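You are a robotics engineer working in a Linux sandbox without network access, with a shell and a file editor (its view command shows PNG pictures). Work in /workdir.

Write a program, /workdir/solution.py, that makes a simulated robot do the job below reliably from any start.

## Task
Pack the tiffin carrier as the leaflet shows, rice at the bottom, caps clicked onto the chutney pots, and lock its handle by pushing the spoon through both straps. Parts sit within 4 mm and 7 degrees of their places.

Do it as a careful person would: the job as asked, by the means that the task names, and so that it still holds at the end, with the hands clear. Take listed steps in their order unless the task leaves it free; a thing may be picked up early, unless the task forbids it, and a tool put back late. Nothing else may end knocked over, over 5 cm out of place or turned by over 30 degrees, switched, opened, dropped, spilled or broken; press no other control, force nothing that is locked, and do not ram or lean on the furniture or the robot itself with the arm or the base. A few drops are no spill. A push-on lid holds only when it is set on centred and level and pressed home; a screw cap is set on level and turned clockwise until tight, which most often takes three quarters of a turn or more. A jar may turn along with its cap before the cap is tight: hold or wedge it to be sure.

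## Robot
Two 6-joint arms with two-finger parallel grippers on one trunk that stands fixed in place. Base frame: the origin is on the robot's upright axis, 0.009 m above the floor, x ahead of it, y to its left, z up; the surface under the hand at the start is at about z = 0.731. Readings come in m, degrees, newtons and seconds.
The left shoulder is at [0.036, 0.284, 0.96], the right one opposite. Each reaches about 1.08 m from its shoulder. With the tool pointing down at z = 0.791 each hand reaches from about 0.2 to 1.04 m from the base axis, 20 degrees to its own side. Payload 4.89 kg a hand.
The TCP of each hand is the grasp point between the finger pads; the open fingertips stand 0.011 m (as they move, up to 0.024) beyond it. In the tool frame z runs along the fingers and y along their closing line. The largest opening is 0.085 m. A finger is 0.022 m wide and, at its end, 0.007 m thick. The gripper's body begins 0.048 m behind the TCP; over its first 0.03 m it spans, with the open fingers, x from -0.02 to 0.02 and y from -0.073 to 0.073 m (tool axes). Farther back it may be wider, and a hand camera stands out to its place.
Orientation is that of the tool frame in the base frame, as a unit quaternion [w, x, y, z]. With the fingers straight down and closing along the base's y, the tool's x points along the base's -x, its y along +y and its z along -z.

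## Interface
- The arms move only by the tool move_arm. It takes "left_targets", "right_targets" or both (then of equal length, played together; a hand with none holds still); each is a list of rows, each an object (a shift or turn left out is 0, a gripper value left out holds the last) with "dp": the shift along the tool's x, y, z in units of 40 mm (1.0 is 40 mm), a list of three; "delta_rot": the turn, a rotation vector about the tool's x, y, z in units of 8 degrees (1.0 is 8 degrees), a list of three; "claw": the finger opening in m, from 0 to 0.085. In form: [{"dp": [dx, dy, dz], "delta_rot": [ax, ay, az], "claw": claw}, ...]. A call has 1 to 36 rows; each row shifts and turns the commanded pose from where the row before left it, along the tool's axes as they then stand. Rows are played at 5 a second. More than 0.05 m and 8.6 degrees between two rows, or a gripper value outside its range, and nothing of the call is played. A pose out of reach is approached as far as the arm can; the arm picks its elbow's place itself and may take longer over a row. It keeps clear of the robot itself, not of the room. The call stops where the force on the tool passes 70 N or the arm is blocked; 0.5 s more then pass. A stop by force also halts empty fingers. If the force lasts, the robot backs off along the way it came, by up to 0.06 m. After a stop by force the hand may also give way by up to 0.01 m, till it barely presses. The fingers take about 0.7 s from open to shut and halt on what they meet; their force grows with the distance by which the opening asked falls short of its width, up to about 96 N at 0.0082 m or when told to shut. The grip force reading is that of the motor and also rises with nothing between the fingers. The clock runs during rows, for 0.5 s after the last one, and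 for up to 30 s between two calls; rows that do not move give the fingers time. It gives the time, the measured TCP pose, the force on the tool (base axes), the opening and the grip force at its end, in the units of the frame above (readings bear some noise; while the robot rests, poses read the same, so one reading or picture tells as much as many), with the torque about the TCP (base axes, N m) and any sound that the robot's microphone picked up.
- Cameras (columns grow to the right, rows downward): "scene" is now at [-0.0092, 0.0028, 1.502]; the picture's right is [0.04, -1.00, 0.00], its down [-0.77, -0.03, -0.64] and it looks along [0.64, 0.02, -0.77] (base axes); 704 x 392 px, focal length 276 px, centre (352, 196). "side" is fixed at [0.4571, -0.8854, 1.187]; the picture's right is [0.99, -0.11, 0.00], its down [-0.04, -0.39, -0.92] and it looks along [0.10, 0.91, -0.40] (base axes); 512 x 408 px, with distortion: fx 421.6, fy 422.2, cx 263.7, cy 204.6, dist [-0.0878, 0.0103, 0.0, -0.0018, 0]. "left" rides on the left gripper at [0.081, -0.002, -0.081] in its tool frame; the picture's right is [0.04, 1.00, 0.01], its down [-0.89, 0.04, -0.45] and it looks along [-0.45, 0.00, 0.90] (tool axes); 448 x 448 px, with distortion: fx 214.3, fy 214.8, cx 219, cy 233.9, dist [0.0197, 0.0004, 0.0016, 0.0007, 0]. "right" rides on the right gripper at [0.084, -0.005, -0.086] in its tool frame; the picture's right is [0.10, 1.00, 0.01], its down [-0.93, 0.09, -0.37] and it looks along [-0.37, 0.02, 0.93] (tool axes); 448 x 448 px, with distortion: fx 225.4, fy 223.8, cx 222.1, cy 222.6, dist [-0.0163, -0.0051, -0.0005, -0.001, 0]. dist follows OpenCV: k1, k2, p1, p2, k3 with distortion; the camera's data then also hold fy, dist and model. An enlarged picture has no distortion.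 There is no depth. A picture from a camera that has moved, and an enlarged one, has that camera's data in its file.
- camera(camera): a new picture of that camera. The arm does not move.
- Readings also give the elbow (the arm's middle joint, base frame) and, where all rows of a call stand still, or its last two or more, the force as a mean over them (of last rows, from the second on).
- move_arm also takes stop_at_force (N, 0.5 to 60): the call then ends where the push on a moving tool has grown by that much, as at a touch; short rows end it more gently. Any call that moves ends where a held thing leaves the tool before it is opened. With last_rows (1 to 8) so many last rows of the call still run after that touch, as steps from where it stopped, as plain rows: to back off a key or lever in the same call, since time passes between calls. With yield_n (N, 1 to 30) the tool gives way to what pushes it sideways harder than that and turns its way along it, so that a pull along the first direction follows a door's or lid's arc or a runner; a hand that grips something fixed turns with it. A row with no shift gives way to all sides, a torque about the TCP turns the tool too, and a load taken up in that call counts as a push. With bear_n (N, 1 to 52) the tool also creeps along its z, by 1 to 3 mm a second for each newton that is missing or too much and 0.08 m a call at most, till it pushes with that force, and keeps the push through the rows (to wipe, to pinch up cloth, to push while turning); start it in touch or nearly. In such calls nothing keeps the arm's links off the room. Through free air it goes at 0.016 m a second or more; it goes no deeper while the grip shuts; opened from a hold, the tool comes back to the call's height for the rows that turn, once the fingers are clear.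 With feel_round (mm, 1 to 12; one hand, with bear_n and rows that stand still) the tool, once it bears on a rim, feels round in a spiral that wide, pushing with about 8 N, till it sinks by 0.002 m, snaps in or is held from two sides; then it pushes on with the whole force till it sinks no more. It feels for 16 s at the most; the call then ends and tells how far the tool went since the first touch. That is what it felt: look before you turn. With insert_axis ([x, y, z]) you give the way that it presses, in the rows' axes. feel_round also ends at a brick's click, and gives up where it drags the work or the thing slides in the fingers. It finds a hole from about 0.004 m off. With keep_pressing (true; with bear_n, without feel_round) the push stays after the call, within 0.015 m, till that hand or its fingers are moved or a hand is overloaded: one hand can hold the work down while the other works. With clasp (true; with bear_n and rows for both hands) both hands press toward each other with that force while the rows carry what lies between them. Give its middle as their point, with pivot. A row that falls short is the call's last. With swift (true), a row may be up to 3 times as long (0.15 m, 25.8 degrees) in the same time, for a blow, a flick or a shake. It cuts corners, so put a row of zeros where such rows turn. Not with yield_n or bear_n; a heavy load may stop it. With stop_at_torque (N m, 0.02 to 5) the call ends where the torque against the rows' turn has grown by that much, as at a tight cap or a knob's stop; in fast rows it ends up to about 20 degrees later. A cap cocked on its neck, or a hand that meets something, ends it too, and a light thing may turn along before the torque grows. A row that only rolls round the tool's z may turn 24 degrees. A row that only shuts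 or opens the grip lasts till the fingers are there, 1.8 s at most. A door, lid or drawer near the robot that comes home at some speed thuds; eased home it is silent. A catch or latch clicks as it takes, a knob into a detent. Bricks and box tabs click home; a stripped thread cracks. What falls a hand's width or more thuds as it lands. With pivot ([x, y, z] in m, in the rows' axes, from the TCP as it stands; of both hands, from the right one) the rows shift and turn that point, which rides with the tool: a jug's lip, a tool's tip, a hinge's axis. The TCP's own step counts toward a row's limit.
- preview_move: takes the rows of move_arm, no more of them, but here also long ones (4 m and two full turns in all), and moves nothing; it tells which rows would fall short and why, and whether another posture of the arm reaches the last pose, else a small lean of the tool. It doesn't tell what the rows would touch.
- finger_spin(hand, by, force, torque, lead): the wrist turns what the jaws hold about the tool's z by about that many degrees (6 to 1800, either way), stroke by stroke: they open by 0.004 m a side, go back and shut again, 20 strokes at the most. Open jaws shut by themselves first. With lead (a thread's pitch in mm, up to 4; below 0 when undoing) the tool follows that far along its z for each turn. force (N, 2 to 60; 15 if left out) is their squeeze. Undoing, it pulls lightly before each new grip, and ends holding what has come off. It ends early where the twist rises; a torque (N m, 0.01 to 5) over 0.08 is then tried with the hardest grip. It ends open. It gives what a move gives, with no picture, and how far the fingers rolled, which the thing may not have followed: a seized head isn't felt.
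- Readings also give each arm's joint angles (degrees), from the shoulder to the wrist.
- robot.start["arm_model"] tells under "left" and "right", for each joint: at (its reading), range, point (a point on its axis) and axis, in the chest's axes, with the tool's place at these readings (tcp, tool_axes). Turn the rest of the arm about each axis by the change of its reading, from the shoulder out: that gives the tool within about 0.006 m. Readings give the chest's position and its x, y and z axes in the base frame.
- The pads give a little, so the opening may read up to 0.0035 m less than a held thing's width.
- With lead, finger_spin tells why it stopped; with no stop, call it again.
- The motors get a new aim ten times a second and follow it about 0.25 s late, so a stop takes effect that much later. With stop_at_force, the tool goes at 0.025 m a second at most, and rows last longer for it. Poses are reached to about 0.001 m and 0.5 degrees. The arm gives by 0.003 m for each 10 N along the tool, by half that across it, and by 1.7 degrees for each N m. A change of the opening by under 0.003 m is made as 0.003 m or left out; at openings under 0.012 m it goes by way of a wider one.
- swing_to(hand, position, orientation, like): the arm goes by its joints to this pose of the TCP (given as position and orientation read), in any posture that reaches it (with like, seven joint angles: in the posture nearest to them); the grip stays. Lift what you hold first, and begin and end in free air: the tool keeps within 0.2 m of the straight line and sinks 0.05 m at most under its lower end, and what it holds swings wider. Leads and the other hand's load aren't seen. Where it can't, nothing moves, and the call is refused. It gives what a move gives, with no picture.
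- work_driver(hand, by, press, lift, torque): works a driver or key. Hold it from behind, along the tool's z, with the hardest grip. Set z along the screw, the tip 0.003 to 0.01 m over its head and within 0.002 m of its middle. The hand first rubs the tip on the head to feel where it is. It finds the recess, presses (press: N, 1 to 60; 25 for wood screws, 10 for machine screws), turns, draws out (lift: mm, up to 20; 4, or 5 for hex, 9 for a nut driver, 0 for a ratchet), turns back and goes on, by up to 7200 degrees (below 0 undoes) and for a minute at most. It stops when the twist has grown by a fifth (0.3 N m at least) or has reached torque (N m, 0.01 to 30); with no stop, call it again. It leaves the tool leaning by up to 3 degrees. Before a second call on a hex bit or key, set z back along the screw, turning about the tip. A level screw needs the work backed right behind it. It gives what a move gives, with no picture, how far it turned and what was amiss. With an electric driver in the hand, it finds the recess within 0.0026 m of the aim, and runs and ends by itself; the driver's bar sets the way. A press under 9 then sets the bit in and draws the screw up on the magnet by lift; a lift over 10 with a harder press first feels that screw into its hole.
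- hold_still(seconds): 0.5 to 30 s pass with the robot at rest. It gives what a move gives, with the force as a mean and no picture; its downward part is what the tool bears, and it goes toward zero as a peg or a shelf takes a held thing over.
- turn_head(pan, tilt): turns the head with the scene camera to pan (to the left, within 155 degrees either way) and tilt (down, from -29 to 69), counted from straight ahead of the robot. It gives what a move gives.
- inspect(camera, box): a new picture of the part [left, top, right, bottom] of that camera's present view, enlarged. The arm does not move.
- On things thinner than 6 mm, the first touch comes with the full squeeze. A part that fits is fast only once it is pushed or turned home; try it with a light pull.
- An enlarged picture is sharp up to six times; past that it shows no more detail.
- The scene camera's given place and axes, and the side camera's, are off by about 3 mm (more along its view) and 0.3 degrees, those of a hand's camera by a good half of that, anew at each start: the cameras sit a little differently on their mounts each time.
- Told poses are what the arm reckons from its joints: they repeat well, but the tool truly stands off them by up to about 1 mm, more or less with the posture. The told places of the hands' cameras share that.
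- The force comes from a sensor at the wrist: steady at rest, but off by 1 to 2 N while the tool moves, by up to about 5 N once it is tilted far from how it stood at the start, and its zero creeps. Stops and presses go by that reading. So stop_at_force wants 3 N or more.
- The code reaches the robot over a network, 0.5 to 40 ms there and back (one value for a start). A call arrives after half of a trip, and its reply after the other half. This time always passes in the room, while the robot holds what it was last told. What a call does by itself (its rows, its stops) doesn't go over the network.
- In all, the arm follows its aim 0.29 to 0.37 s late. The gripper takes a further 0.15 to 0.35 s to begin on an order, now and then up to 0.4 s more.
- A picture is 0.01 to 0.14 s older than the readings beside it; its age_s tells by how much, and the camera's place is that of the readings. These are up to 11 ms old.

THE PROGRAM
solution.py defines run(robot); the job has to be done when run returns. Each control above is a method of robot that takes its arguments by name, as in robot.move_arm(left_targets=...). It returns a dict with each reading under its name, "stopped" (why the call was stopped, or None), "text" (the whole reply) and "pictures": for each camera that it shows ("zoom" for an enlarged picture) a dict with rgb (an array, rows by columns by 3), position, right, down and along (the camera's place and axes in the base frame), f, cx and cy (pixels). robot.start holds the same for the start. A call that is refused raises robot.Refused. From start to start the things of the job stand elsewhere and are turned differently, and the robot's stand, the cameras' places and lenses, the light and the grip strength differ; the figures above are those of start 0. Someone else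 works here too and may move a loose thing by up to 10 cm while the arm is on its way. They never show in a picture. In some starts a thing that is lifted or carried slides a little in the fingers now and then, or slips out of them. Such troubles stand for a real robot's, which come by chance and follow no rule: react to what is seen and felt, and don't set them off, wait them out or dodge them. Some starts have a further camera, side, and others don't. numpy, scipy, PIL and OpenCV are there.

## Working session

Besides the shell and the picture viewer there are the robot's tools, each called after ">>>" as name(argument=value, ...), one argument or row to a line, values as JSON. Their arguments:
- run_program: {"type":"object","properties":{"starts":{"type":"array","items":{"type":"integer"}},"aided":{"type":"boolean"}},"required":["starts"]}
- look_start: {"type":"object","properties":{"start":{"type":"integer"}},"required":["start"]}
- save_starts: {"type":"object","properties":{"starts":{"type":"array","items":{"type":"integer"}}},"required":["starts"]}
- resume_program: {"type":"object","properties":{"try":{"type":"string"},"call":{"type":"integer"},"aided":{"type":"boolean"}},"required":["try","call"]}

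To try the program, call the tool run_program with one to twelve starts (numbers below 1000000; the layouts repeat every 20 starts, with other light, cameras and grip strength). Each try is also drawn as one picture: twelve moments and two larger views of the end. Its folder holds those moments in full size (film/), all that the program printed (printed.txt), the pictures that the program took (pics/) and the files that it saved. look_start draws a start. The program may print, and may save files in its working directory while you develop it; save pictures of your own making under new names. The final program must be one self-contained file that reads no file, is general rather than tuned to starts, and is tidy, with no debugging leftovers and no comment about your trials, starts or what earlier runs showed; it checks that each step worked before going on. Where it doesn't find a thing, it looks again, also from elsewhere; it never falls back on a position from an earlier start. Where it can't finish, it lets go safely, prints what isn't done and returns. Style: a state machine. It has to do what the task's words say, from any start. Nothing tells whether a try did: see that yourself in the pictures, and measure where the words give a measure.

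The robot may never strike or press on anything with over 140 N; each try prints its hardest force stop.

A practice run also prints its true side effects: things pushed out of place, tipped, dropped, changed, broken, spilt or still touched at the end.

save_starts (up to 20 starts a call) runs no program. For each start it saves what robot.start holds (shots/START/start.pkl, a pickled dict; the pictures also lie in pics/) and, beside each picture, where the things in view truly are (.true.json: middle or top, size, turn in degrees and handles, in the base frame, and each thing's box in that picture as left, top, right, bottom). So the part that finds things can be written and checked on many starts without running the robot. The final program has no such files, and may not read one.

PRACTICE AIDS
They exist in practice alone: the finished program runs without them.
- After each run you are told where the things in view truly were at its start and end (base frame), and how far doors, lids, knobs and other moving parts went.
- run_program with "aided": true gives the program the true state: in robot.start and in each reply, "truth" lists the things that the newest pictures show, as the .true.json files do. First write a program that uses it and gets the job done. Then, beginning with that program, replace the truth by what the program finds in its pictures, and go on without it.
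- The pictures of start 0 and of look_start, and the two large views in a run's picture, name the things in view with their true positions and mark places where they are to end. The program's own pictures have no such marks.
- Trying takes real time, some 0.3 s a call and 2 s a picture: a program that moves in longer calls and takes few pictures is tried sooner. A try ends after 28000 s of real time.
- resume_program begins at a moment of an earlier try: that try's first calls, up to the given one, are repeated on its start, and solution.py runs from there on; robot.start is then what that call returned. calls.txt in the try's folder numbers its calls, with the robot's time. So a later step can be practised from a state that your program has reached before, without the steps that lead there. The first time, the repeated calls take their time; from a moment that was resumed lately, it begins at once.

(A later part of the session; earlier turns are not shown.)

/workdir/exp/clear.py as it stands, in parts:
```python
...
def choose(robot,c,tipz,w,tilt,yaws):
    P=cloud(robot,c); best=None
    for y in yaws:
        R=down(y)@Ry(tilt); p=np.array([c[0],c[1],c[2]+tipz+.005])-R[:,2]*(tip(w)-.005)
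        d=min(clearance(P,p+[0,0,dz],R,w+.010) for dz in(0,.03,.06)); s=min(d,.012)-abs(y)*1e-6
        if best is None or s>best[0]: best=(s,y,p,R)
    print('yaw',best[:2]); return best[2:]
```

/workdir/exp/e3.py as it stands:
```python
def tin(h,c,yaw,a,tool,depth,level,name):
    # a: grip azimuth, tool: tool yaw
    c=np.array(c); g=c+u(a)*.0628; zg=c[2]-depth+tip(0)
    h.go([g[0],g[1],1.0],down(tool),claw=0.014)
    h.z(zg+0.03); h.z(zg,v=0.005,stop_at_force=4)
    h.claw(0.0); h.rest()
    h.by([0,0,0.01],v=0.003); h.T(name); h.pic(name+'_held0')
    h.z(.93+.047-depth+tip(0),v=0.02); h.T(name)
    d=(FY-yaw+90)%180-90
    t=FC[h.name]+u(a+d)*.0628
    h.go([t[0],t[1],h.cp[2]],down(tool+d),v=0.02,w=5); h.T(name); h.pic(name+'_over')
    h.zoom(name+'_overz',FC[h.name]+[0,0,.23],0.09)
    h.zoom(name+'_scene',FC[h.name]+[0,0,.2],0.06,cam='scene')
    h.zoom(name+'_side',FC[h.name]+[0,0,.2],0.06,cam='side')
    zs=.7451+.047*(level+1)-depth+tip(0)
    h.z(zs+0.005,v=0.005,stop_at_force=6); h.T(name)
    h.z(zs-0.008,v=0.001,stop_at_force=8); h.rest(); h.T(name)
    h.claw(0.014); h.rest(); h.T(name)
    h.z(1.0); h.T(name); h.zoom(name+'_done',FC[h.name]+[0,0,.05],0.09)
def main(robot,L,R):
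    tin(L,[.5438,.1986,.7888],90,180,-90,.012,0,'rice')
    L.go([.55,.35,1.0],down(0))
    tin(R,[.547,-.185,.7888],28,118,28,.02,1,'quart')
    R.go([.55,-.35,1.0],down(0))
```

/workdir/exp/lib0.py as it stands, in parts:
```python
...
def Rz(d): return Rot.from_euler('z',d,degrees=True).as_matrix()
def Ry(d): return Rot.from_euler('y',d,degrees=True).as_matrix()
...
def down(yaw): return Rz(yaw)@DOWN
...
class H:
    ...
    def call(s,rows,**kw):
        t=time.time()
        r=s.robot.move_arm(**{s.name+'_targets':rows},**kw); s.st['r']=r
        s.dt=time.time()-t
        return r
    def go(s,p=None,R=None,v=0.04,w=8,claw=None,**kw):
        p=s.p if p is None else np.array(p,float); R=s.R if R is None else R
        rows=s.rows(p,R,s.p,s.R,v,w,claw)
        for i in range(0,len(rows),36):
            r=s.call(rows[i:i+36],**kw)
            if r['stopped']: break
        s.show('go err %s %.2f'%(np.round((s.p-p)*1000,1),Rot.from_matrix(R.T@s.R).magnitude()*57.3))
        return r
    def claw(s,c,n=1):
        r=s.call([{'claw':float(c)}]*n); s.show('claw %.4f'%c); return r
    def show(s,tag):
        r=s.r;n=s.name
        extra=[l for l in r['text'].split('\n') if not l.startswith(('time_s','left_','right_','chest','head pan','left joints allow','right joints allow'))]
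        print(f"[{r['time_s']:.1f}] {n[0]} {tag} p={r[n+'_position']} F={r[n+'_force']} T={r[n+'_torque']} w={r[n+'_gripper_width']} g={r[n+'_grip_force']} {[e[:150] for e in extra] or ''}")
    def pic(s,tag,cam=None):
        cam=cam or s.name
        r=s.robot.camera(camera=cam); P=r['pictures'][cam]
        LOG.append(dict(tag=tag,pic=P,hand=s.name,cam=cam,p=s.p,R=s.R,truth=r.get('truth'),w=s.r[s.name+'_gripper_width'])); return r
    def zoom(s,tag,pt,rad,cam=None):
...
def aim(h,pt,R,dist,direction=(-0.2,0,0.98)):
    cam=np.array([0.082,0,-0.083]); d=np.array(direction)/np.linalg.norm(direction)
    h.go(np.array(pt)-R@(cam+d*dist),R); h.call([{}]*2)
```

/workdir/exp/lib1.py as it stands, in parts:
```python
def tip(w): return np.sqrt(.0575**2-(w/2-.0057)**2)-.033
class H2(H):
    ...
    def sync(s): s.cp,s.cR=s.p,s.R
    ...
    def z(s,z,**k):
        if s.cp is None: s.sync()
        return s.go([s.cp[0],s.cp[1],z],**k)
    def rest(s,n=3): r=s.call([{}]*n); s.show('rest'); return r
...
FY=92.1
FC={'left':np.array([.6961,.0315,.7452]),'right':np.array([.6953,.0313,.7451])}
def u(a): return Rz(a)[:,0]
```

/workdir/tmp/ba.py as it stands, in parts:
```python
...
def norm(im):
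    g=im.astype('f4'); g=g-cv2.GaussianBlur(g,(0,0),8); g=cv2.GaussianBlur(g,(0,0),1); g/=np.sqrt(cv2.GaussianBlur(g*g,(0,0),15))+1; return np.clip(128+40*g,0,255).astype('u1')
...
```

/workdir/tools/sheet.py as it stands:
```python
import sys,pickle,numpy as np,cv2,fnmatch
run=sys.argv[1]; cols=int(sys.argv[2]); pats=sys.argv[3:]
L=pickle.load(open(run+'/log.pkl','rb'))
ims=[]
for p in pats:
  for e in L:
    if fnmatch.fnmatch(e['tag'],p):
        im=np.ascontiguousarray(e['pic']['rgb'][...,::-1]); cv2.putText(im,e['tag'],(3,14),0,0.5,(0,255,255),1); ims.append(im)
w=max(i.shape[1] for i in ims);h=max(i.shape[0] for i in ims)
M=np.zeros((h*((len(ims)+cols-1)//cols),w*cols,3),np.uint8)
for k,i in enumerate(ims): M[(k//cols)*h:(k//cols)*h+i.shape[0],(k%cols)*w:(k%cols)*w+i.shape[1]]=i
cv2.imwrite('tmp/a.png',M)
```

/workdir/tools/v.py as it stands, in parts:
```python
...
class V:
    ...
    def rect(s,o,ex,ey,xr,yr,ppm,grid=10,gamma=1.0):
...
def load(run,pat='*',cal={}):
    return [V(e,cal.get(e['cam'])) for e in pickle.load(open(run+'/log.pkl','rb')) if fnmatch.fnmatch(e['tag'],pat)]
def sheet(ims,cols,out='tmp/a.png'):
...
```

```bash
cd /workdir; sed -E 's/ p=\[[^]]*\]//; s/ T=\[[^]]*\]//; s/ err \[[^]]*\] [0-9.]*//; s/ F=\[[^]]*\]//' runs/008_start0/printed.txt | cut -c1-230 | tr '\n' '|' | sed 's/----/\n/g'; cat > tmp/m.py <<'EOF'
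import sys; sys.path.insert(0,'tools')
from ef import *
cal=pickle.load(open('tmp/cal0.pkl','rb'))
ims=[]
for v in load(sys.argv[1],'*_[0-4]',cal):
    R=v.e['R'];p=v.e['p']; idli='idli' in v.tag
    im=v.rect(p+R[:,2]*(.0185 if idli else .016),R[:,1],R[:,0],(-30,30),(-12,12),10,grid=0).astype(float)
    m=(im.min(2)>.6*np.median(im.min(2))) if idli else (im[...,2]>1.9*im[...,0])
    m=cv2.morphologyEx(m.astype('u1'),cv2.MORPH_CLOSE,np.ones((9,9)))
    xs=np.nonzero(m.sum(0)>20)[0]
    print(v.tag,(xs.max()-xs.min()+1)/10,end='; ' if v.tag[-1]!='4' else '\n'); ims.append(cv2.resize(im.astype('u1'),None,fx=.5,fy=.5))
sheet(ims,5)
EOF
echo; python3 tmp/m.py runs/008_start0
```

```text
 idli1.5|yaw (0.012, 0)|[79.3] l go  w=0.0563 g=0.3 |[81.3] l go  w=0.0563 g=0.0 |[83.8] l go  w=0.0563 g=0.2 |[85.0] l claw 0.0479 w=0.0484 g=0.2 |[86.5] l claw 0.0444 w=0.0447 g=2.6 |[87.7] l rest w=0.0447 g=2.2 |[89.5] l go  w=0.0447 g=2.8 |[92.2] l rest w=0.0447 g=2.3 |   TRUTH [([0.508, -0.338, 0.753], -135.0, 0, [0.742, 0.764]), ([0.495, 0.426, 0.742], -145.0, 0, [0.731, 0.752]), ([0.628, 0.368, 0.764], -174.0, 0, [0.754, 0.775]), ([0.798, 0.386, 0.742], 47.0, 0, [0.731, 0.752])]|[94.0] l go  w=0.0447 g=2.5 |[95.3] l claw 0.0539 w=0.0545 g=0.7 |[98.9] l rest w=0.0545 g=0.0 |[101.0] l go  w=0.0545 g=0.8 |
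 idli2.2|yaw (0.01192, -80)|[104.3] l go  w=0.0545 g=0.1 |[106.4] l go  w=0.0545 g=0.0 |[108.8] l go  w=0.0545 g=0.3 |[109.9] l claw 0.0472 w=0.0476 g=0.1 |[111.3] l claw 0.0437 w=0.0444 g=3.6 |[112.5] l rest w=0.0444 g=4.0 |[114.4] l go  w=0.0444 g=4.3 |[117.0] l rest w=0.0444 g=4.1 |   TRUTH [([0.508, -0.338, 0.753], -135.0, 0, [0.742, 0.764]), ([0.495, 0.426, 0.754], -145.0, 0, [0.743, 0.765]), ([0.628, 0.368, 0.753], -174.0, 0, [0.742, 0.764]), ([0.798, 0.386, 0.742], 47.0, 0, [0.731, 0.752])]|[118.9] l go  w=0.0444 g=3.7 |[119.9] l claw 0.0539 w=0.0539 g=0.0 |[123.6] l rest w=0.0539 g=0.1 |[125.8] l go  w=0.0539 g=0.1 |
 idli3.0|yaw (0.012, 0)|[129.2] l go  w=0.0568 g=0.1 |[131.2] l go  w=0.0568 g=0.0 |[133.6] l go  w=0.0568 g=0.0 |[134.9] l claw 0.0464 w=0.0467 g=0.0 |[136.3] l claw 0.0429 w=0.0441 g=5.4 |[137.6] l rest w=0.0441 g=6.0 |[139.4] l go  w=0.0441 g=5.7 |[142.0] l rest w=0.0441 g=5.6 |   TRUTH [([0.508, -0.338, 0.753], -135.0, 0, [0.742, 0.764]), ([0.495, 0.426, 0.742], -145.0, 0, [0.731, 0.752]), ([0.628, 0.368, 0.753], -174.0, 0, [0.742, 0.764]), ([0.799, 0.387, 0.754], 46.0, 0, [0.743, 0.765])]|[143.9] l go  w=0.0441 g=6.2 |[145.1] l claw 0.0539 w=0.0545 g=0.1 |[148.8] l rest w=0.0545 g=0.0 |[151.0] l go  w=0.0545 g=0.1 |
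 laddu1.0|yaw (0.012, 0)|[154.0] l go  w=0.0423 g=0.1 |[156.0] l go  w=0.0423 g=0.1 |[158.4] l go  w=0.0423 g=0.0 |[159.7] l claw 0.0345 w=0.0345 g=0.1 |[161.1] l claw 0.0310 w=0.0319 g=1.4 |[162.4] l rest w=0.0319 g=1.3 |[164.2] l go  w=0.0319 g=1.2 |[166.8] l rest w=0.0319 g=1.0 |   TRUTH [([0.621, 0.149, 0.77], 24.0, 0, [0.754, 0.786]), ([0.646, -0.071, 0.758], -7.0, 0, [0.742, 0.774])]|[168.7] l go  w=0.0319 g=1.5 |[169.9] l claw 0.0400 w=0.0409 g=0.1 |[173.6] l rest w=0.0403 g=0.0 |[175.7] l go  w=0.0409 g=0.0 |[177.9] l go  w=0.0409 g=0.1 |
 idli4.0|yaw (0.012, 0)|[180.3] r go  w=0.0563 g=0.0 |[182.3] r go  w=0.0563 g=0.1 |[184.7] r go  w=0.0563 g=0.4 |[185.8] r claw 0.0454 w=0.0455 g=0.1 |[187.2] r claw 0.0419 w=0.0432 g=11.0 |[188.5] r rest w=0.0432 g=10.9 |[190.3] r go  w=0.0432 g=10.3 |[193.0] r rest w=0.0432 g=10.9 |   TRUTH [([0.508, -0.338, 0.765], -135.0, 0, [0.754, 0.775]), ([0.495, 0.426, 0.742], -145.0, 0, [0.731, 0.752]), ([0.628, 0.368, 0.753], -174.0, 0, [0.742, 0.764]), ([0.799, 0.387, 0.742], 46.0, 0, [0.731, 0.752])]|[194.8] r go  w=0.0432 g=10.1 |[196.1] r claw 0.0539 w=0.0536 g=0.0 |[199.7] r rest w=0.0536 g=0.1 |[201.8] r go  w=0.0536 g=0.0 |
 laddu2.0|yaw (np.float64(0.008577564262692112), -80)|[205.4] r go  w=0.0415 g=0.1 |[207.4] r go  w=0.0415 g=0.1 |[209.8] r go  w=0.0415 g=0.2 |[210.9] r claw 0.0335 w=0.0336 g=0.0 |[212.3] r claw 0.0300 w=0.0316 g=7.5 |[213.6] r rest w=0.0316 g=8.3 |[215.4] r go  w=0.0316 g=7.9 |[218.0] r rest w=0.0316 g=8.1 |   TRUTH [([0.621, 0.149, 0.758], 25.0, 0, [0.742, 0.774]), ([0.646, -0.071, 0.769], -7.0, 0, [0.753, 0.785])]|[219.9] r go  w=0.0316 g=8.3 |[221.1] r claw 0.0400 w=0.0403 g=0.1 |[224.8] r rest w=0.0409 g=0.1 |[226.8] r go  w=0.0409 g=0.7 |
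idli1.5_0 44.4; idli1.5_1 60.0; idli1.5_2 60.0; idli1.5_3 44.0; idli1.5_4 44.1
idli2.2_0 49.5; idli2.2_1 51.0; idli2.2_2 60.0; idli2.2_3 49.2; idli2.2_4 49.1
idli3.0_0 48.1; idli3.0_1 60.0; idli3.0_2 60.0; idli3.0_3 47.6; idli3.0_4 47.6
laddu1.0_0 41.7; laddu1.0_1 41.2; laddu1.0_2 40.9; laddu1.0_3 42.1; laddu1.0_4 42.1
idli4.0_0 45.6; idli4.0_1 60.0; idli4.0_2 60.0; idli4.0_3 45.1; idli4.0_4 44.8
laddu2.0_0 43.7; laddu2.0_1 39.8; laddu2.0_2 39.1; laddu2.0_3 42.1; laddu2.0_4 42.1
```

View /workdir/tmp/a.png

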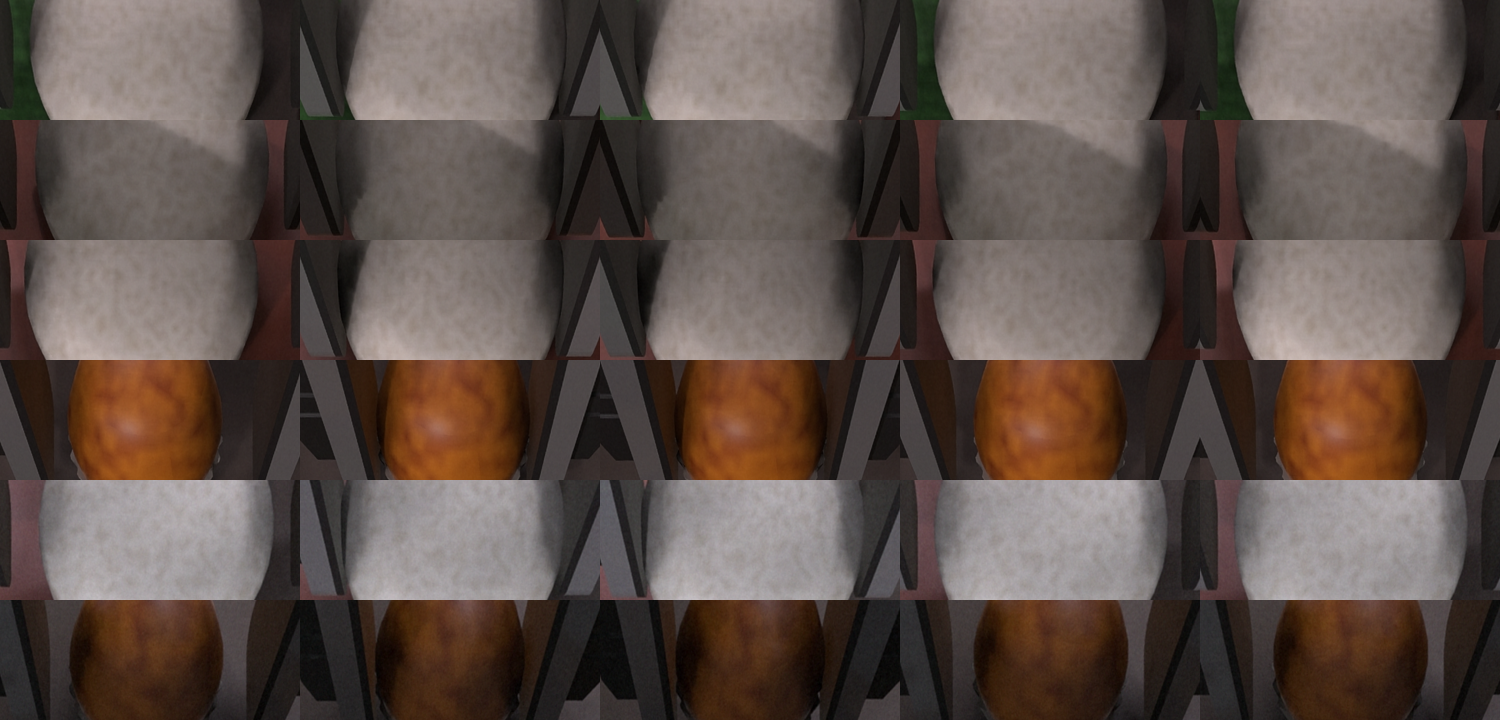

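```bash
cd /workdir
cat >> exp/clear.py <<'EOF'
def near(h,c):
    T=h.robot.camera(camera=h.name)['truth']+h.robot.camera(camera='scene')['truth']
    print('   TRUTH',{(t['name'],str(t['centre']),t['yaw'],t['tilt'],str(t['foot_top_z'])) for t in T if np.linalg.norm(np.array(t['centre'])-c)<.02})
def small(robot,h,c,W,sq,name,tipz,tilt,off,floor,yaw,drop,press=0,yaws=range(-90,91,10)):
    c=np.array(c); print('----',name)
    p,Rr=choose(robot,c,tipz,W,tilt,yaws)
    h.go([p[0],p[1],.99],Rr,claw=W+.010,still=0)
    h.go(p+[0,0,.03],still=0); h.go(p,v=.005,stop_at_force=4)
    h.claw(W-sq/1000+.0035); h.claw(W-sq/1000)
    loc=Rr.T@(c-p)
    h.z(.99,v=.02,still=0)
    R2=down(yaw)@Ry(tilt); t=FC[h.name]+Rz(FY)@np.array([off[0],off[1],0])+[-.0012,-.0002,0]; t[2]=floor; q=t-R2@loc
    a=q-R2[:,2]*.13*(tilt>0)*.5; a[2]=q[2]+.13
    h.go([a[0],a[1],.99],R2,v=.03,still=0); h.zoom(name+'_over',t+[0,0,.05],.08)
    b=q-R2[:,2]*.025; b[2]=q[2]+.05
    h.go(b,v=.02); h.zoom(name+'_near',t+[0,0,.04],.06)
    h.go(q+[0,0,.014],v=.004,stop_at_force=4)
    h.go(q+[0,0,drop],v=.001,stop_at_force=press or 4); h.zoom(name+'_in',t+[0,0,.02],.06); near(h,t+[0,0,.01])
    h.claw(W+.003); h.go(b,v=.005,stop_at_force=4); h.go([a[0],a[1],.99]); near(h,t+[0,0,.01]); h.zoom(name+'_done',t+[0,0,.05],.08)
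EOF
sed -n '1,/_done/p' exp/e3.py | sed 's/zs=.7451+.047\*(level+1)/zs=.7495+.043*(level+1)/' > exp/e5.py
cat >> exp/e5.py <<'EOF'
def main(robot,L,R):
    k=.0365/2**.5
    small(robot,L,[.6278,.3675,.742],.0459,2.2,'idli1',.008,12,(k,-k),.791,FY-45-180,.006)
    small(robot,L,[.4955,.4265,.731],.0459,2.2,'idli2',.008,12,(k,k),.791,FY+45-180,.006)
    small(robot,L,[.7985,.3865,.731],.0459,2.2,'idli3',.008,12,(-k,k),.791,FY+135-180,.006)
    L.go([.55,.35,1.0],down(0))
    small(robot,R,[.508,-.338,.742],.0459,2.2,'idli4',.008,12,(-k,-k),.791,FY+225-180,.006)
    R.go([.55,-.35,1.0],down(0))
    tin(L,[.7200,.2095,.7888],128,218,-52,.02,2,'green')
    small(robot,L,[.6805,.3935,.742],.043,2,'pot1',.013,0,(0,.0315),.834,FY-90,-.002)
    L.go([.55,.35,1.0],down(0))
    small(robot,R,[.681,-.281,.742],.043,2,'pot2',.013,0,(0,-.0315),.834,FY-90,-.002)
    small(robot,R,[.616,-.292,.742],.049,2.5,'cap1',.002,0,(0,-.0315),.8515,FY-90,-.004,press=12)
EOF
cat exp/lib0.py exp/lib1.py exp/clear.py exp/e5.py > solution.py
```

```text
(no output)
```

>>> resume_program(
  try="runs/005_start0",
  call=61,
  aided=true,
)

```text
start 0: the program ran to its end; ended at 329 s after 188 calls; force stops 0; side effects: none; picture: runs/009_start0/film.png
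truly, at the start (base frame, m): lemon rice tin middle [0.543, 0.198, 0.765], turned 90.0 degrees; quartered tiffin tin middle [0.547, -0.185, 0.765], turned 28.0 degrees; green lined tiffin tin middle [0.72, 0.209, 0.765], turned 128.0 degrees; small idli middle [0.508, -0.338, 0.753], turned -135.0 degrees; small idli middle [0.495, 0.426, 0.742], turned -145.0 degrees; small idli middle [0.628, 0.367, 0.753], turned -174.0 degrees; small idli middle [0.798, 0.386, 0.742], turned 47.0 degrees; chutney pot middle [0.68, 0.393, 0.756], turned 78.0 degrees; laddu middle [0.62, 0.148, 0.758], turned 24.0 degrees; chutney pot middle [0.681, -0.281, 0.756], turned -163.0 degrees; laddu middle [0.646, -0.071, 0.758], turned -7.0 degrees; tiffin lid middle [0.711, -0.173, 0.751], turned -32.0 degrees; tiffin carrier handle middle [0.578, 0.012, 0.77], turned -68.0 degrees; long locking spoon middle [0.511, 0.021, 0.755], turned -88.0 degrees; blue pot cap middle [0.616, -0.292, 0.748], turned 21.0 degrees; blue pot cap middle [0.802, -0.325, 0.744], turned -16.0 degrees
truly, at the end (base frame, m): lemon rice tin middle [0.694, 0.031, 0.769], turned 94.0 degrees; quartered tiffin tin middle [0.696, 0.031, 0.812], turned 94.0 degrees; green lined tiffin tin middle [0.694, 0.031, 0.855], turned 94.0 degrees; small idli middle [0.669, 0.053, 0.804], turned -122.0 degrees; small idli middle [0.719, 0.059, 0.804], turned 61.0 degrees; chutney pot middle [0.663, 0.03, 0.849], turned 79.0 degrees; laddu middle [0.62, 0.148, 0.758], turned 24.0 degrees; chutney pot middle [0.725, 0.033, 0.849], turned -179.0 degrees; laddu middle [0.646, -0.071, 0.758], turned -7.0 degrees; tiffin lid middle [0.711, -0.173, 0.751], turned -32.0 degrees; tiffin carrier handle middle [0.578, 0.012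, 0.77], turned -68.0 degrees; long locking spoon middle [0.511, 0.021, 0.755], turned -88.0 degrees; blue pot cap middle [0.725, 0.032, 0.863], turned 23.0 degrees; blue pot cap middle [0.802, -0.325, 0.744], turned -16.0 degrees; tiffin carrier frame middle [0.695, 0.031, 0.829], turned -86.0 degrees; brown work board middle [0.63, 0.028, 0.743], turned -88.0 degrees
79.0, 0, '[0.836, 0.863]')}
[293.7] r claw 0.0460 p=[0.726, 0.032, 0.8713] F=[0.4, -0.3, 0.8] T=[0.08, 0.08, 0.01] w=0.0461 g=0.0 
[296.9] r go  err [ 0.1 -0.3  1. ] 0.26 p=[0.7257, 0.032, 0.9203] F=[-0.1, -0.4, -0.1] T=[0.07, -0.01, -0.01] w=0.0461 g=0.1 
[298.4] r go  err [-0.7 -0.7  1.3] 0.26 p=[0.7249, 0.0316, 0.9913] F=[-0.3, -0.5, 0.6] T=[0.05, -0.06, -0.04] w=0.0461 g=0.6 
   TRUTH {('chutney pot', '[0.725, 0.032, 0.849]', 179.0, 0, '[0.836, 0.863]')}
---- cap1
yaw (0.012, 0)
[301.2] r go  err [-0.1 -0.7  0.6] 0.40 p=[0.6159, -0.2927, 0.9906] F=[0.1, -0.4, 0.4] T=[0.07, 0.06, -0.01] w=0.0592 g=0.0 
[302.8] r go  err [0.5 0.1 0.4] 0.26 p=[0.6165, -0.2919, 0.7957] F=[0.1, -0.1, 1.0] T=[0.02, 0.0, -0.02] w=0.0592 g=0.0 
[305.2] r go  err [ 1.  -0.6  0.2] 0.26 p=[0.617, -0.2926, 0.7655] F=[-0.1, 0.0, 1.0] T=[0.0, -0.02, 0.01] w=0.0592 g=0.1 
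[306.5] r claw 0.0500 p=[0.617, -0.2926, 0.7655] F=[0.0, 0.1, 1.3] T=[-0.01, -0.02, -0.01] w=0.0499 g=0.5 
[307.9] r claw 0.0465 p=[0.617, -0.2926, 0.7657] F=[-0.1, 0.1, 1.2] T=[-0.03, -0.04, 0.0] w=0.0487 g=24.2 
[310.9] r go  err [-0.2 -0.6  0.1] 0.26 p=[0.6158, -0.2926, 0.9901] F=[0.3, -0.2, 0.1] T=[0.04, 0.03, -0.02] w=0.0487 g=24.7 
[314.0] r go  err [-0.9 -0.4  0.8] 0.27 p=[0.7247, 0.0319, 0.9908] F=[0.0, -0.7, 0.6] T=[0.11, -0.01, -0.01] w=0.0487 g=24.3 
[315.8] r go  err [-0.8 -0.5  0.9] 0.33 p=[0.7248, 0.0318, 0.9257] F=[0.3, -0.4, 1.4] T=[0.07, 0.03, 0.01] w=0.0487 g=24.5 
[318.9] r go  err [-0.5 -0.4  0.9] 0.41 p=[0.7251, 0.0319, 0.8897] F=[0.3, -0.3, 0.6] T=[0.07, 0.05, -0.01] w=0.0487 g=24.0 
[323.2] r go  err [ 0.4 -0.3 10.5] 0.27 p=[0.726, 0.032, 0.8813] F=[0.0, -1.0, 2.9] T=[0.13, 0.08, 0.01] w=0.0487 g=23.8 ["stopped in row 19 (right hand): the force on the tool changed by as much as was asked; the commanded pose now lies on the row's line, as far along as "]
   TRUTH {('blue pot cap', '[0.725, 0.032, 0.863]', 23.0, 0, '[0.857, 0.869]'), ('chutney pot', '[0.725, 0.033, 0.849]', -179.0, 0, '[0.836, 0.863]')}
[324.3] r claw 0.0520 p=[0.725, 0.0319, 0.8805] F=[0.5, -0.3, 0.6] T=[0.07, 0.06, 0.0] w=0.0516 g=0.1 
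[327.1] r go  err [-0.1 -0.1 -0.8] 0.26 p=[0.7255, 0.0322, 0.924] F=[0.7, -0.1, -0.3] T=[0.04, 0.11, -0.01] w=0.0519 g=0.0 
[328.5] r go  err [-0.4 -1.1 -1.1] 0.26 p=[0.7252, 0.0312, 0.9889] F=[0.3, -0.7, 1.0] T=[0.1, 0.04, -0.02] w=0.0519 g=0.4 
   TRUTH {('blue pot cap', '[0.725, 0.032, 0.863]', 23.0, 0, '[0.858, 0.869]'), ('chutney pot', '[0.725, 0.033, 0.849]', -179.0, 0, '[0.836, 0.863]')}
```

```bash
cd /workdir; grep -E -- "----|TRUTH|stopped|reach|sound|click" runs/009_start0/printed.txt | sed -E 's/ T=\[[^]]*\]//' | cut -c1-200 | head -32;  python3 tools/sheet.py runs/009_start0 4 idli4_near idli4_in idli4_done pot2_near pot2_done cap1_near cap1_in cap1_done
```

```text
---- idli1
   TRUTH {('small idli', '[0.721, 0.059, 0.808]', 53.0, 0, '[0.797, 0.819]')}
   TRUTH {('small idli', '[0.719, 0.06, 0.804]', 58.0, 0, '[0.793, 0.814]')}
---- idli2
   TRUTH {('small idli', '[0.669, 0.057, 0.808]', -123.0, 0, '[0.797, 0.819]')}
   TRUTH {('small idli', '[0.668, 0.056, 0.804]', -125.0, 0, '[0.793, 0.814]')}
---- idli3
   TRUTH {('small idli', '[0.671, 0.006, 0.809]', 93.0, 0, '[0.798, 0.82]')}
   TRUTH {('small idli', '[0.67, 0.007, 0.804]', 94.0, 0, '[0.793, 0.814]')}
---- idli4
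   TRUTH {('small idli', '[0.722, 0.005, 0.809]', 2.0, 0, '[0.798, 0.82]')}
   TRUTH {('small idli', '[0.723, 0.006, 0.804]', 3.0, 0, '[0.793, 0.814]')}
   TRUTH [([0.718, 0.21, 0.775], 131.0, 0, [0.751, 0.799])]
   TRUTH [([0.718, 0.211, 0.953], 131.0, 0, [0.929, 0.977])]
   TRUTH [([0.694, 0.033, 0.953], 95.0, 0, [0.929, 0.976])]
   TRUTH [([0.694, 0.033, 0.86], 95.0, 0, [0.837, 0.884])]
[229.6] l go  err [0.2 1.5 7.1] 0.33 p=[0.6335, 0.0307, 0.8818] F=[0.6, -0.7, 0.9] w=0.0035 g=91.6 ["stopped in row 12 (left hand): the force on the tool changed by as much as was asked; the commanded
   TRUTH [([0.694, 0.033, 0.855], 95.0, 0, [0.832, 0.878])]
   TRUTH [([0.694, 0.033, 0.855], 95.0, 0, [0.832, 0.878])]
   TRUTH [([0.694, 0.033, 0.855], 95.0, 0, [0.832, 0.878])]
---- pot1
[259.6] l go  err [-0.   0.7  4.2] 0.27 p=[0.6634, 0.0308, 0.8715] F=[0.5, 0.6, 0.9] w=0.0429 g=18.5 ["stopped in row 16 (left hand): the force on the tool changed by as much as was asked; the command
   TRUTH {('chutney pot', '[0.664, 0.031, 0.849]', 80.0, 0, '[0.836, 0.863]')}
   TRUTH {('chutney pot', '[0.664, 0.031, 0.849]', 80.0, 0, '[0.836, 0.863]')}
---- pot2
   TRUTH {('chutney pot', '[0.725, 0.032, 0.849]', 179.0, 0, '[0.836, 0.863]')}
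   TRUTH {('chutney pot', '[0.725, 0.032, 0.849]', 179.0, 0, '[0.836, 0.863]')}
---- cap1
[323.2] r go  err [ 0.4 -0.3 10.5] 0.27 p=[0.726, 0.032, 0.8813] F=[0.0, -1.0, 2.9] w=0.0487 g=23.8 ["stopped in row 19 (right hand): the force on the tool changed by as much as was asked; the command
   TRUTH {('blue pot cap', '[0.725, 0.032, 0.863]', 23.0, 0, '[0.857, 0.869]'), ('chutney pot', '[0.725, 0.033, 0.849]', -179.0, 0, '[0.836, 0.863]')}
   TRUTH {('blue pot cap', '[0.725, 0.032, 0.863]', 23.0, 0, '[0.858, 0.869]'), ('chutney pot', '[0.725, 0.033, 0.849]', -179.0, 0, '[0.836, 0.863]')}
```

View /workdir/tmp/a.png

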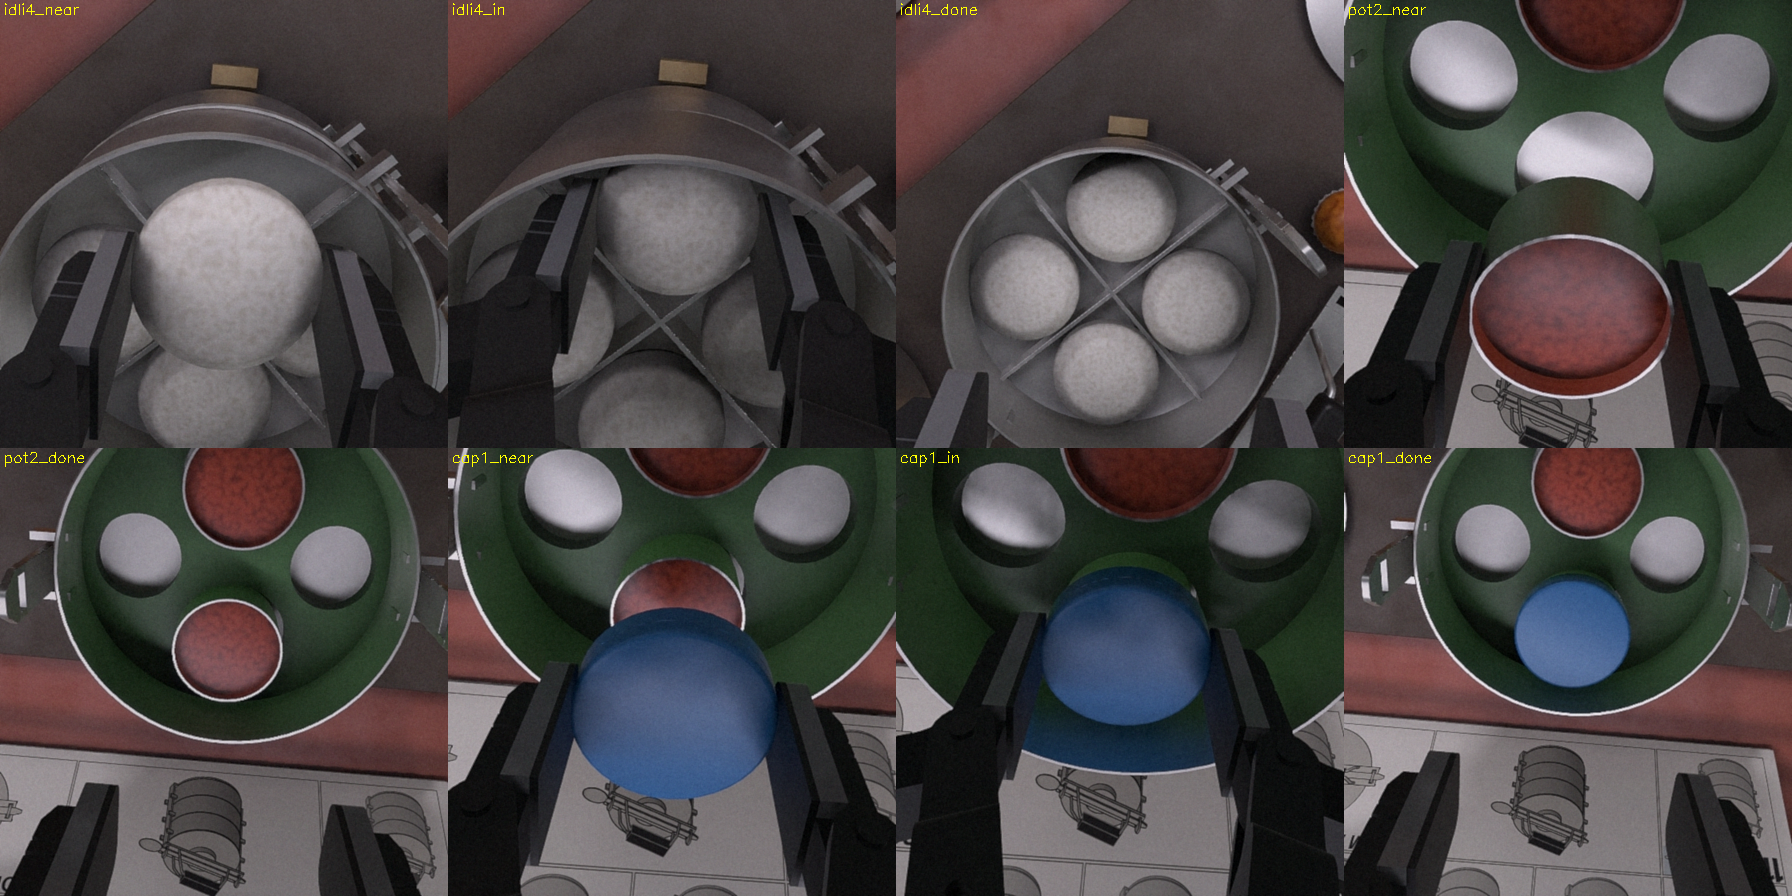

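```bash
cd /workdir; tail -1 runs/009_start0/calls.txt
cat > exp/e6.py <<'EOF'
FY=94
def press(h,c,name):
    h.go([c[0],c[1],.99],down(FY-90),claw=0.012,still=0)
    h.z(.869+tip(.012)+.008)
    h.z(.869+tip(.012)-.004,v=.001,stop_at_force=4); h.rest()
    for f in (10,20,30,40,50):
        h.call([{}]*8,bear_n=f); h.show('bear %d'%f); near(h,np.array([c[0],c[1],.86]))
    h.sync(); h.z(.99); h.zoom(name,[c[0],c[1],.86],.06); near(h,np.array([c[0],c[1],.86]))
def main(robot,L,R):
    h=R
    press(R,[.725,.032],'cap1')
    c=np.array([.802,-.325,.744])
    h.go([.8,-.3,.99],down(0))
    aim(h,c,down(0),.2,(-.4,0,.9)); h.zoom('tc0',c,.04); aim(h,c,down(0),.2,(0.1,0.4,.9)); h.zoom('tc1',c,.04); h.sync(); h.z(.99)
    small(robot,R,[.646,-.071,.742],.032,1.5,'laddu1',.011,0,(-.0387,0),.836,FY,.001)
    R.go([.55,-.35,1.0],down(0))
    small(robot,L,[.6205,.1485,.742],.032,1.5,'laddu2',.011,0,(.0387,0),.836,FY-180,.001)
    L.go([.55,.35,1.0],down(0))
    small(robot,R,[.7113,-.173,.742],.046,6,'lid',.0105,0,(0,0),.8745,FY-90,-.002)
    print('---- handle')
    c=np.array([.578,.012,.742])+Rz(112)@[-.0002,-.0011,0]
    h.go([c[0],c[1],.99],down(112),claw=.03); h.z(.87); h.zoom('h_pre',c,.09)
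    h.z(.742+.039+tip(.016),v=.005,stop_at_force=4); h.claw(.018); h.claw(.008); near(h,c+[0,0,.028]); h.zoom('h_grip',c,.09)
    h.z(.935+.039+tip(.016)); h.go([.695,.031,h.cp[2]],down(FY)); h.pic('h_over'); h.zoom('h_overz',[.695,.031,.935],.09); near(h,np.array([.695,.031,.963]))
    h.zoom('h_scene',[.695,.031,.935],.05,cam='scene')
    h.z(.918+.039+tip(.016)); h.zoom('h_a',[.695,.031,.92]+u(FY)*.0676,.02);  h.zoom('h_b',[.695,.031,.92]-u(FY)*.0676,.02)
    h.z(.888+.039+tip(.016),v=.001,stop_at_force=5); h.rest(); near(h,np.array([.695,.031,.925]))
    h.claw(.03); h.z(1.03); near(h,np.array([.695,.031,.925])); h.zoom('h_done',[.695,.031,.9],.09)
EOF
cat exp/lib0.py exp/lib1.py exp/clear.py exp/e6.py > solution.py
```

```text
249 328.6 s inspect
```

>>> resume_program(
  try="runs/009_start0",
  call=249,
  aided=true,
)

```text
start 0: the program ran to its end; ended at 479 s after 130 calls; force stops 0; side effects: none; picture: runs/010_start0/film.png
truly, at the start (base frame, m): lemon rice tin middle [0.543, 0.198, 0.765], turned 90.0 degrees; quartered tiffin tin middle [0.547, -0.185, 0.765], turned 28.0 degrees; green lined tiffin tin middle [0.72, 0.209, 0.765], turned 128.0 degrees; small idli middle [0.508, -0.338, 0.753], turned -135.0 degrees; small idli middle [0.495, 0.426, 0.742], turned -145.0 degrees; small idli middle [0.628, 0.367, 0.753], turned -174.0 degrees; small idli middle [0.798, 0.386, 0.742], turned 47.0 degrees; chutney pot middle [0.68, 0.393, 0.756], turned 78.0 degrees; laddu middle [0.62, 0.148, 0.758], turned 24.0 degrees; chutney pot middle [0.681, -0.281, 0.756], turned -163.0 degrees; laddu middle [0.646, -0.071, 0.758], turned -7.0 degrees; tiffin lid middle [0.711, -0.173, 0.751], turned -32.0 degrees; tiffin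 carrier handle middle [0.578, 0.012, 0.77], turned -68.0 degrees; long locking spoon middle [0.511, 0.021, 0.755], turned -88.0 degrees; blue pot cap middle [0.616, -0.292, 0.748], turned 21.0 degrees; blue pot cap middle [0.802, -0.325, 0.744], turned -16.0 degrees
truly, at the end (base frame, m): lemon rice tin middle [0.696, 0.033, 0.769], turned 93.0 degrees; quartered tiffin tin middle [0.697, 0.034, 0.812], turned 93.0 degrees; green lined tiffin tin middle [0.697, 0.036, 0.855], turned 93.0 degrees; small idli middle [0.724, 0.008, 0.804], turned 3.0 degrees; small idli middle [0.67, 0.056, 0.804], turned -117.0 degrees; small idli middle [0.72, 0.061, 0.804], turned 60.0 degrees; chutney pot middle [0.665, 0.033, 0.849], turned 79.0 degrees; laddu middle [0.62, 0.148, 0.758], turned 24.0 degrees; chutney pot middle [0.728, 0.036, 0.849], turned 178.0 degrees; laddu middle [0.646, -0.071, 0.758], turned -7.0 degrees; tiffin lid middle [0.695, 0.032, 0.885], turned -28.0 degrees; tiffin carrier handle middle [0.579, 0.012, 0.77], turned -68.0 degrees; long locking spoon middle [0.511, 0.021, 0.755], turned -88.0 degrees; blue pot cap middle [0.728, 0.036, 0.862], turned 21.0 degrees; blue pot cap middle [0.802, -0.325, 0.744], turned -16.0 degrees; tiffin carrier frame middle [0.696, 0.033, 0.829], turned -87.0 degrees
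0.9098] F=[0.1, 0.0, 1.2] T=[-0.07, 0.03, 0.0] w=0.0476 g=74.2 ["stopped in row 15 (right hand): the force on the tool changed by as much as was asked; the commanded pose now lies on the row's line, as far along as "]
   TRUTH {('tiffin lid', '[0.693, 0.031, 0.887]', -28.0, 0, '[0.878, 0.896]'), ('tiffin lid', '[0.694, 0.031, 0.887]', -28.0, 0, '[0.878, 0.896]')}
[448.5] r claw 0.0490 p=[0.6948, 0.0316, 0.9098] F=[-0.1, -0.3, 0.5] T=[0.06, 0.01, -0.02] w=0.0496 g=0.1 
[451.5] r go  err [-0.9  0.2 -0.6] 0.16 p=[0.6932, 0.0313, 0.9562] F=[-0.1, -0.7, 0.1] T=[0.12, 0.02, -0.03] w=0.0496 g=0.5 
[452.7] r go  err [-0.9  0.2 -0.1] 0.26 p=[0.6932, 0.0313, 0.9899] F=[0.1, 0.2, 0.1] T=[-0.01, 0.0, 0.0] w=0.0493 g=0.1 
   TRUTH {('tiffin lid', '[0.694, 0.031, 0.885]', -28.0, 4, '[0.871, 0.898]')}
---- handle
[456.6] r go  err [-0.5 -0.1 -0.5] 0.36 p=[0.5786, 0.0121, 0.9895] F=[0.6, -0.5, 0.7] T=[0.08, 0.1, -0.02] w=0.0304 g=0.0 
[458.3] r go  err [-0.8 -0.1 -0.4] 0.33 p=[0.5783, 0.0121, 0.8696] F=[-0.2, -0.2, 0.9] T=[0.05, -0.03, -0.03] w=0.0304 g=0.3 
[460.3] r go  err [-1.1 -0.  37.7] 0.48 p=[0.578, 0.0122, 0.8432] F=[-0.2, -0.3, 0.7] T=[0.05, -0.02, -0.02] w=0.0304 g=0.0 ["stopped in row 7 (right hand): the force on the tool changed by as much as was asked; the commanded pose now lies on the row's line, as far along as t"]
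[461.5] r claw 0.0180 p=[0.5781, 0.0122, 0.8431] F=[-0.2, -0.2, 0.5] T=[0.05, -0.03, -0.01] w=0.0183 g=0.1 
[462.8] r claw 0.0080 p=[0.5781, 0.0122, 0.8431] F=[-0.3, 0.1, 0.6] T=[0.0, -0.02, -0.02] w=0.0072 g=0.2 
   TRUTH {('tiffin carrier handle', '[0.579, 0.012, 0.77]', -68.0, 0, '[0.742, 0.797]')}
[464.7] r go  err [0.5 0.1 0.1] 0.18 p=[0.5785, 0.0123, 0.9986] F=[0.0, -0.5, 0.0] T=[0.09, 0.03, -0.03] w=0.0072 g=0.3 
[466.3] r go  err [ 0.9  0.  -0.8] 0.25 p=[0.6959, 0.031, 0.9977] F=[0.0, -0.6, 0.7] T=[0.09, 0.0, 0.0] w=0.0072 g=0.1 
   TRUTH set()
[467.7] r go  err [ 0.9  0.  -0.5] 0.25 p=[0.6959, 0.031, 0.981] F=[0.8, -0.6, 0.2] T=[0.1, 0.11, 0.01] w=0.0072 g=0.1 
[475.0] r go  err [ 0.6 -0.1 -1.3] 0.25 p=[0.6956, 0.0309, 0.9502] F=[-0.1, -0.6, 0.7] T=[0.07, 0.01, -0.01] w=0.0072 g=0.0 
[476.2] r rest p=[0.6956, 0.0309, 0.9502] F=[-0.1, -0.7, 1.0] T=[0.1, 0.01, -0.01] w=0.0072 g=0.0 
   TRUTH set()
[477.9] r claw 0.0300 p=[0.6956, 0.0309, 0.9502] F=[0.1, -0.7, 1.0] T=[0.1, 0.03, -0.02] w=0.0299 g=0.0 
[479.3] r go  err [ 0.7  0.1 -1.4] 0.25 p=[0.6957, 0.0311, 1.0286] F=[0.4, -0.3, 0.6] T=[0.03, 0.06, -0.01] w=0.0299 g=0.3 
   TRUTH set()
```

```bash
cd /workdir; grep -E -- "----|TRUTH|stopped|reach|sound|click|bear|claw" runs/010_start0/printed.txt | sed -E 's/ T=\[[^]]*\]//' | cut -c1-230 | head -34;  python3 tools/sheet.py runs/010_start0 4 laddu2_done lid_near h_grip h_over h_a h_b h_done tc0
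```

```text
[336.0] r go  err [-0.1 -0.1  3.6] 0.26 p=[0.7249, 0.0319, 0.8931] F=[0.4, 0.1, 1.6] w=0.0119 g=0.1 ["stopped in row 14 (right hand): the force on the tool changed by as much as was asked; the commanded pose now lies on the row's 
[339.4] r bear 10 p=[0.7257, 0.0324, 0.8927] F=[-0.7, -0.7, 12.0] w=0.0119 g=0.1 
   TRUTH {('chutney pot', '[0.726, 0.033, 0.849]', 178.0, 0, '[0.835, 0.863]'), ('blue pot cap', '[0.726, 0.033, 0.863]', 21.0, 0, '[0.857, 0.868]')}
[341.7] r bear 20 p=[0.7254, 0.0323, 0.8913] F=[-1.0, -1.8, 19.4] w=0.0119 g=0.2 ['heard: snap']
   TRUTH {('blue pot cap', '[0.726, 0.033, 0.862]', 21.0, 0, '[0.856, 0.867]'), ('chutney pot', '[0.726, 0.033, 0.849]', 178.0, 0, '[0.835, 0.863]')}
[344.0] r bear 30 p=[0.7259, 0.0324, 0.8911] F=[-1.8, -0.8, 29.2] w=0.0119 g=0.4 
   TRUTH {('blue pot cap', '[0.726, 0.033, 0.862]', 21.0, 0, '[0.856, 0.867]'), ('chutney pot', '[0.726, 0.033, 0.849]', 178.0, 0, '[0.835, 0.862]')}
[346.3] r bear 40 p=[0.7266, 0.0328, 0.891] F=[-2.2, -1.5, 40.2] w=0.0119 g=1.4 
   TRUTH {('blue pot cap', '[0.727, 0.034, 0.861]', 21.0, 0, '[0.856, 0.867]'), ('chutney pot', '[0.727, 0.034, 0.849]', 178.0, 0, '[0.835, 0.862]')}
[348.6] r bear 50 p=[0.7268, 0.0331, 0.8908] F=[-4.5, -2.7, 51.6] w=0.0119 g=2.6 
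   TRUTH {('blue pot cap', '[0.727, 0.034, 0.861]', 21.0, 0, '[0.856, 0.867]'), ('chutney pot', '[0.727, 0.034, 0.849]', 178.0, 0, '[0.835, 0.862]')}
   TRUTH {('blue pot cap', '[0.726, 0.033, 0.862]', 21.0, 0, '[0.856, 0.868]'), ('chutney pot', '[0.726, 0.033, 0.849]', 178.0, 0, '[0.836, 0.863]')}
---- laddu1
[367.6] r go  err [ 0.5  0.9 20.1] 0.46 p=[0.6465, -0.0701, 0.7967] F=[0.7, 0.4, -0.4] w=0.042 g=0.0 ["stopped in row 5 (right hand): the force on the tool changed by as much as was asked; the commanded pose now lies on the row's 
[368.9] r claw 0.0340 p=[0.6464, -0.07, 0.7967] F=[0.7, -0.1, 0.3] w=0.0339 g=0.3 
[370.3] r claw 0.0305 p=[0.6464, -0.07, 0.7967] F=[0.5, 0.1, 0.3] w=0.0307 g=0.0 
   TRUTH set()
[385.6] r claw 0.0350 p=[0.6976, -0.0075, 0.8712] F=[-0.2, -0.6, 0.4] w=0.0348 g=0.0 
   TRUTH set()
---- laddu2
[400.9] l claw 0.0340 p=[0.6204, 0.1485, 0.7767] F=[0.7, 0.2, 0.4] w=0.0339 g=0.4 
[402.3] l claw 0.0305 p=[0.6204, 0.1484, 0.7768] F=[0.7, 0.0, 0.7] w=0.0307 g=0.8 
   TRUTH set()
[417.9] l claw 0.0350 p=[0.6922, 0.0696, 0.8721] F=[0.5, -0.1, 0.7] w=0.0348 g=0.1 
   TRUTH set()
---- lid
[433.2] r claw 0.0435 p=[0.7114, -0.173, 0.7738] F=[0.3, -0.5, 4.5] w=0.0476 g=36.1 
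[434.0] r claw 0.0400 p=[0.7113, -0.173, 0.7738] F=[-1.0, -0.5, 5.7] w=0.0476 g=73.0 
[446.9] r go  err [0.7 0.5 5. ] 0.16 p=[0.6948, 0.0316, 0.9098] F=[0.1, 0.0, 1.2] w=0.0476 g=74.2 ["stopped in row 15 (right hand): the force on the tool changed by as much as was asked; the commanded pose now lies on the row's li
   TRUTH {('tiffin lid', '[0.693, 0.031, 0.887]', -28.0, 0, '[0.878, 0.896]'), ('tiffin lid', '[0.694, 0.031, 0.887]', -28.0, 0, '[0.878, 0.896]')}
[448.5] r claw 0.0490 p=[0.6948, 0.0316, 0.9098] F=[-0.1, -0.3, 0.5] w=0.0496 g=0.1 
   TRUTH {('tiffin lid', '[0.694, 0.031, 0.885]', -28.0, 4, '[0.871, 0.898]')}
---- handle
[460.3] r go  err [-1.1 -0.  37.7] 0.48 p=[0.578, 0.0122, 0.8432] F=[-0.2, -0.3, 0.7] w=0.0304 g=0.0 ["stopped in row 7 (right hand): the force on the tool changed by as much as was asked; the commanded pose now lies on the row's 
```

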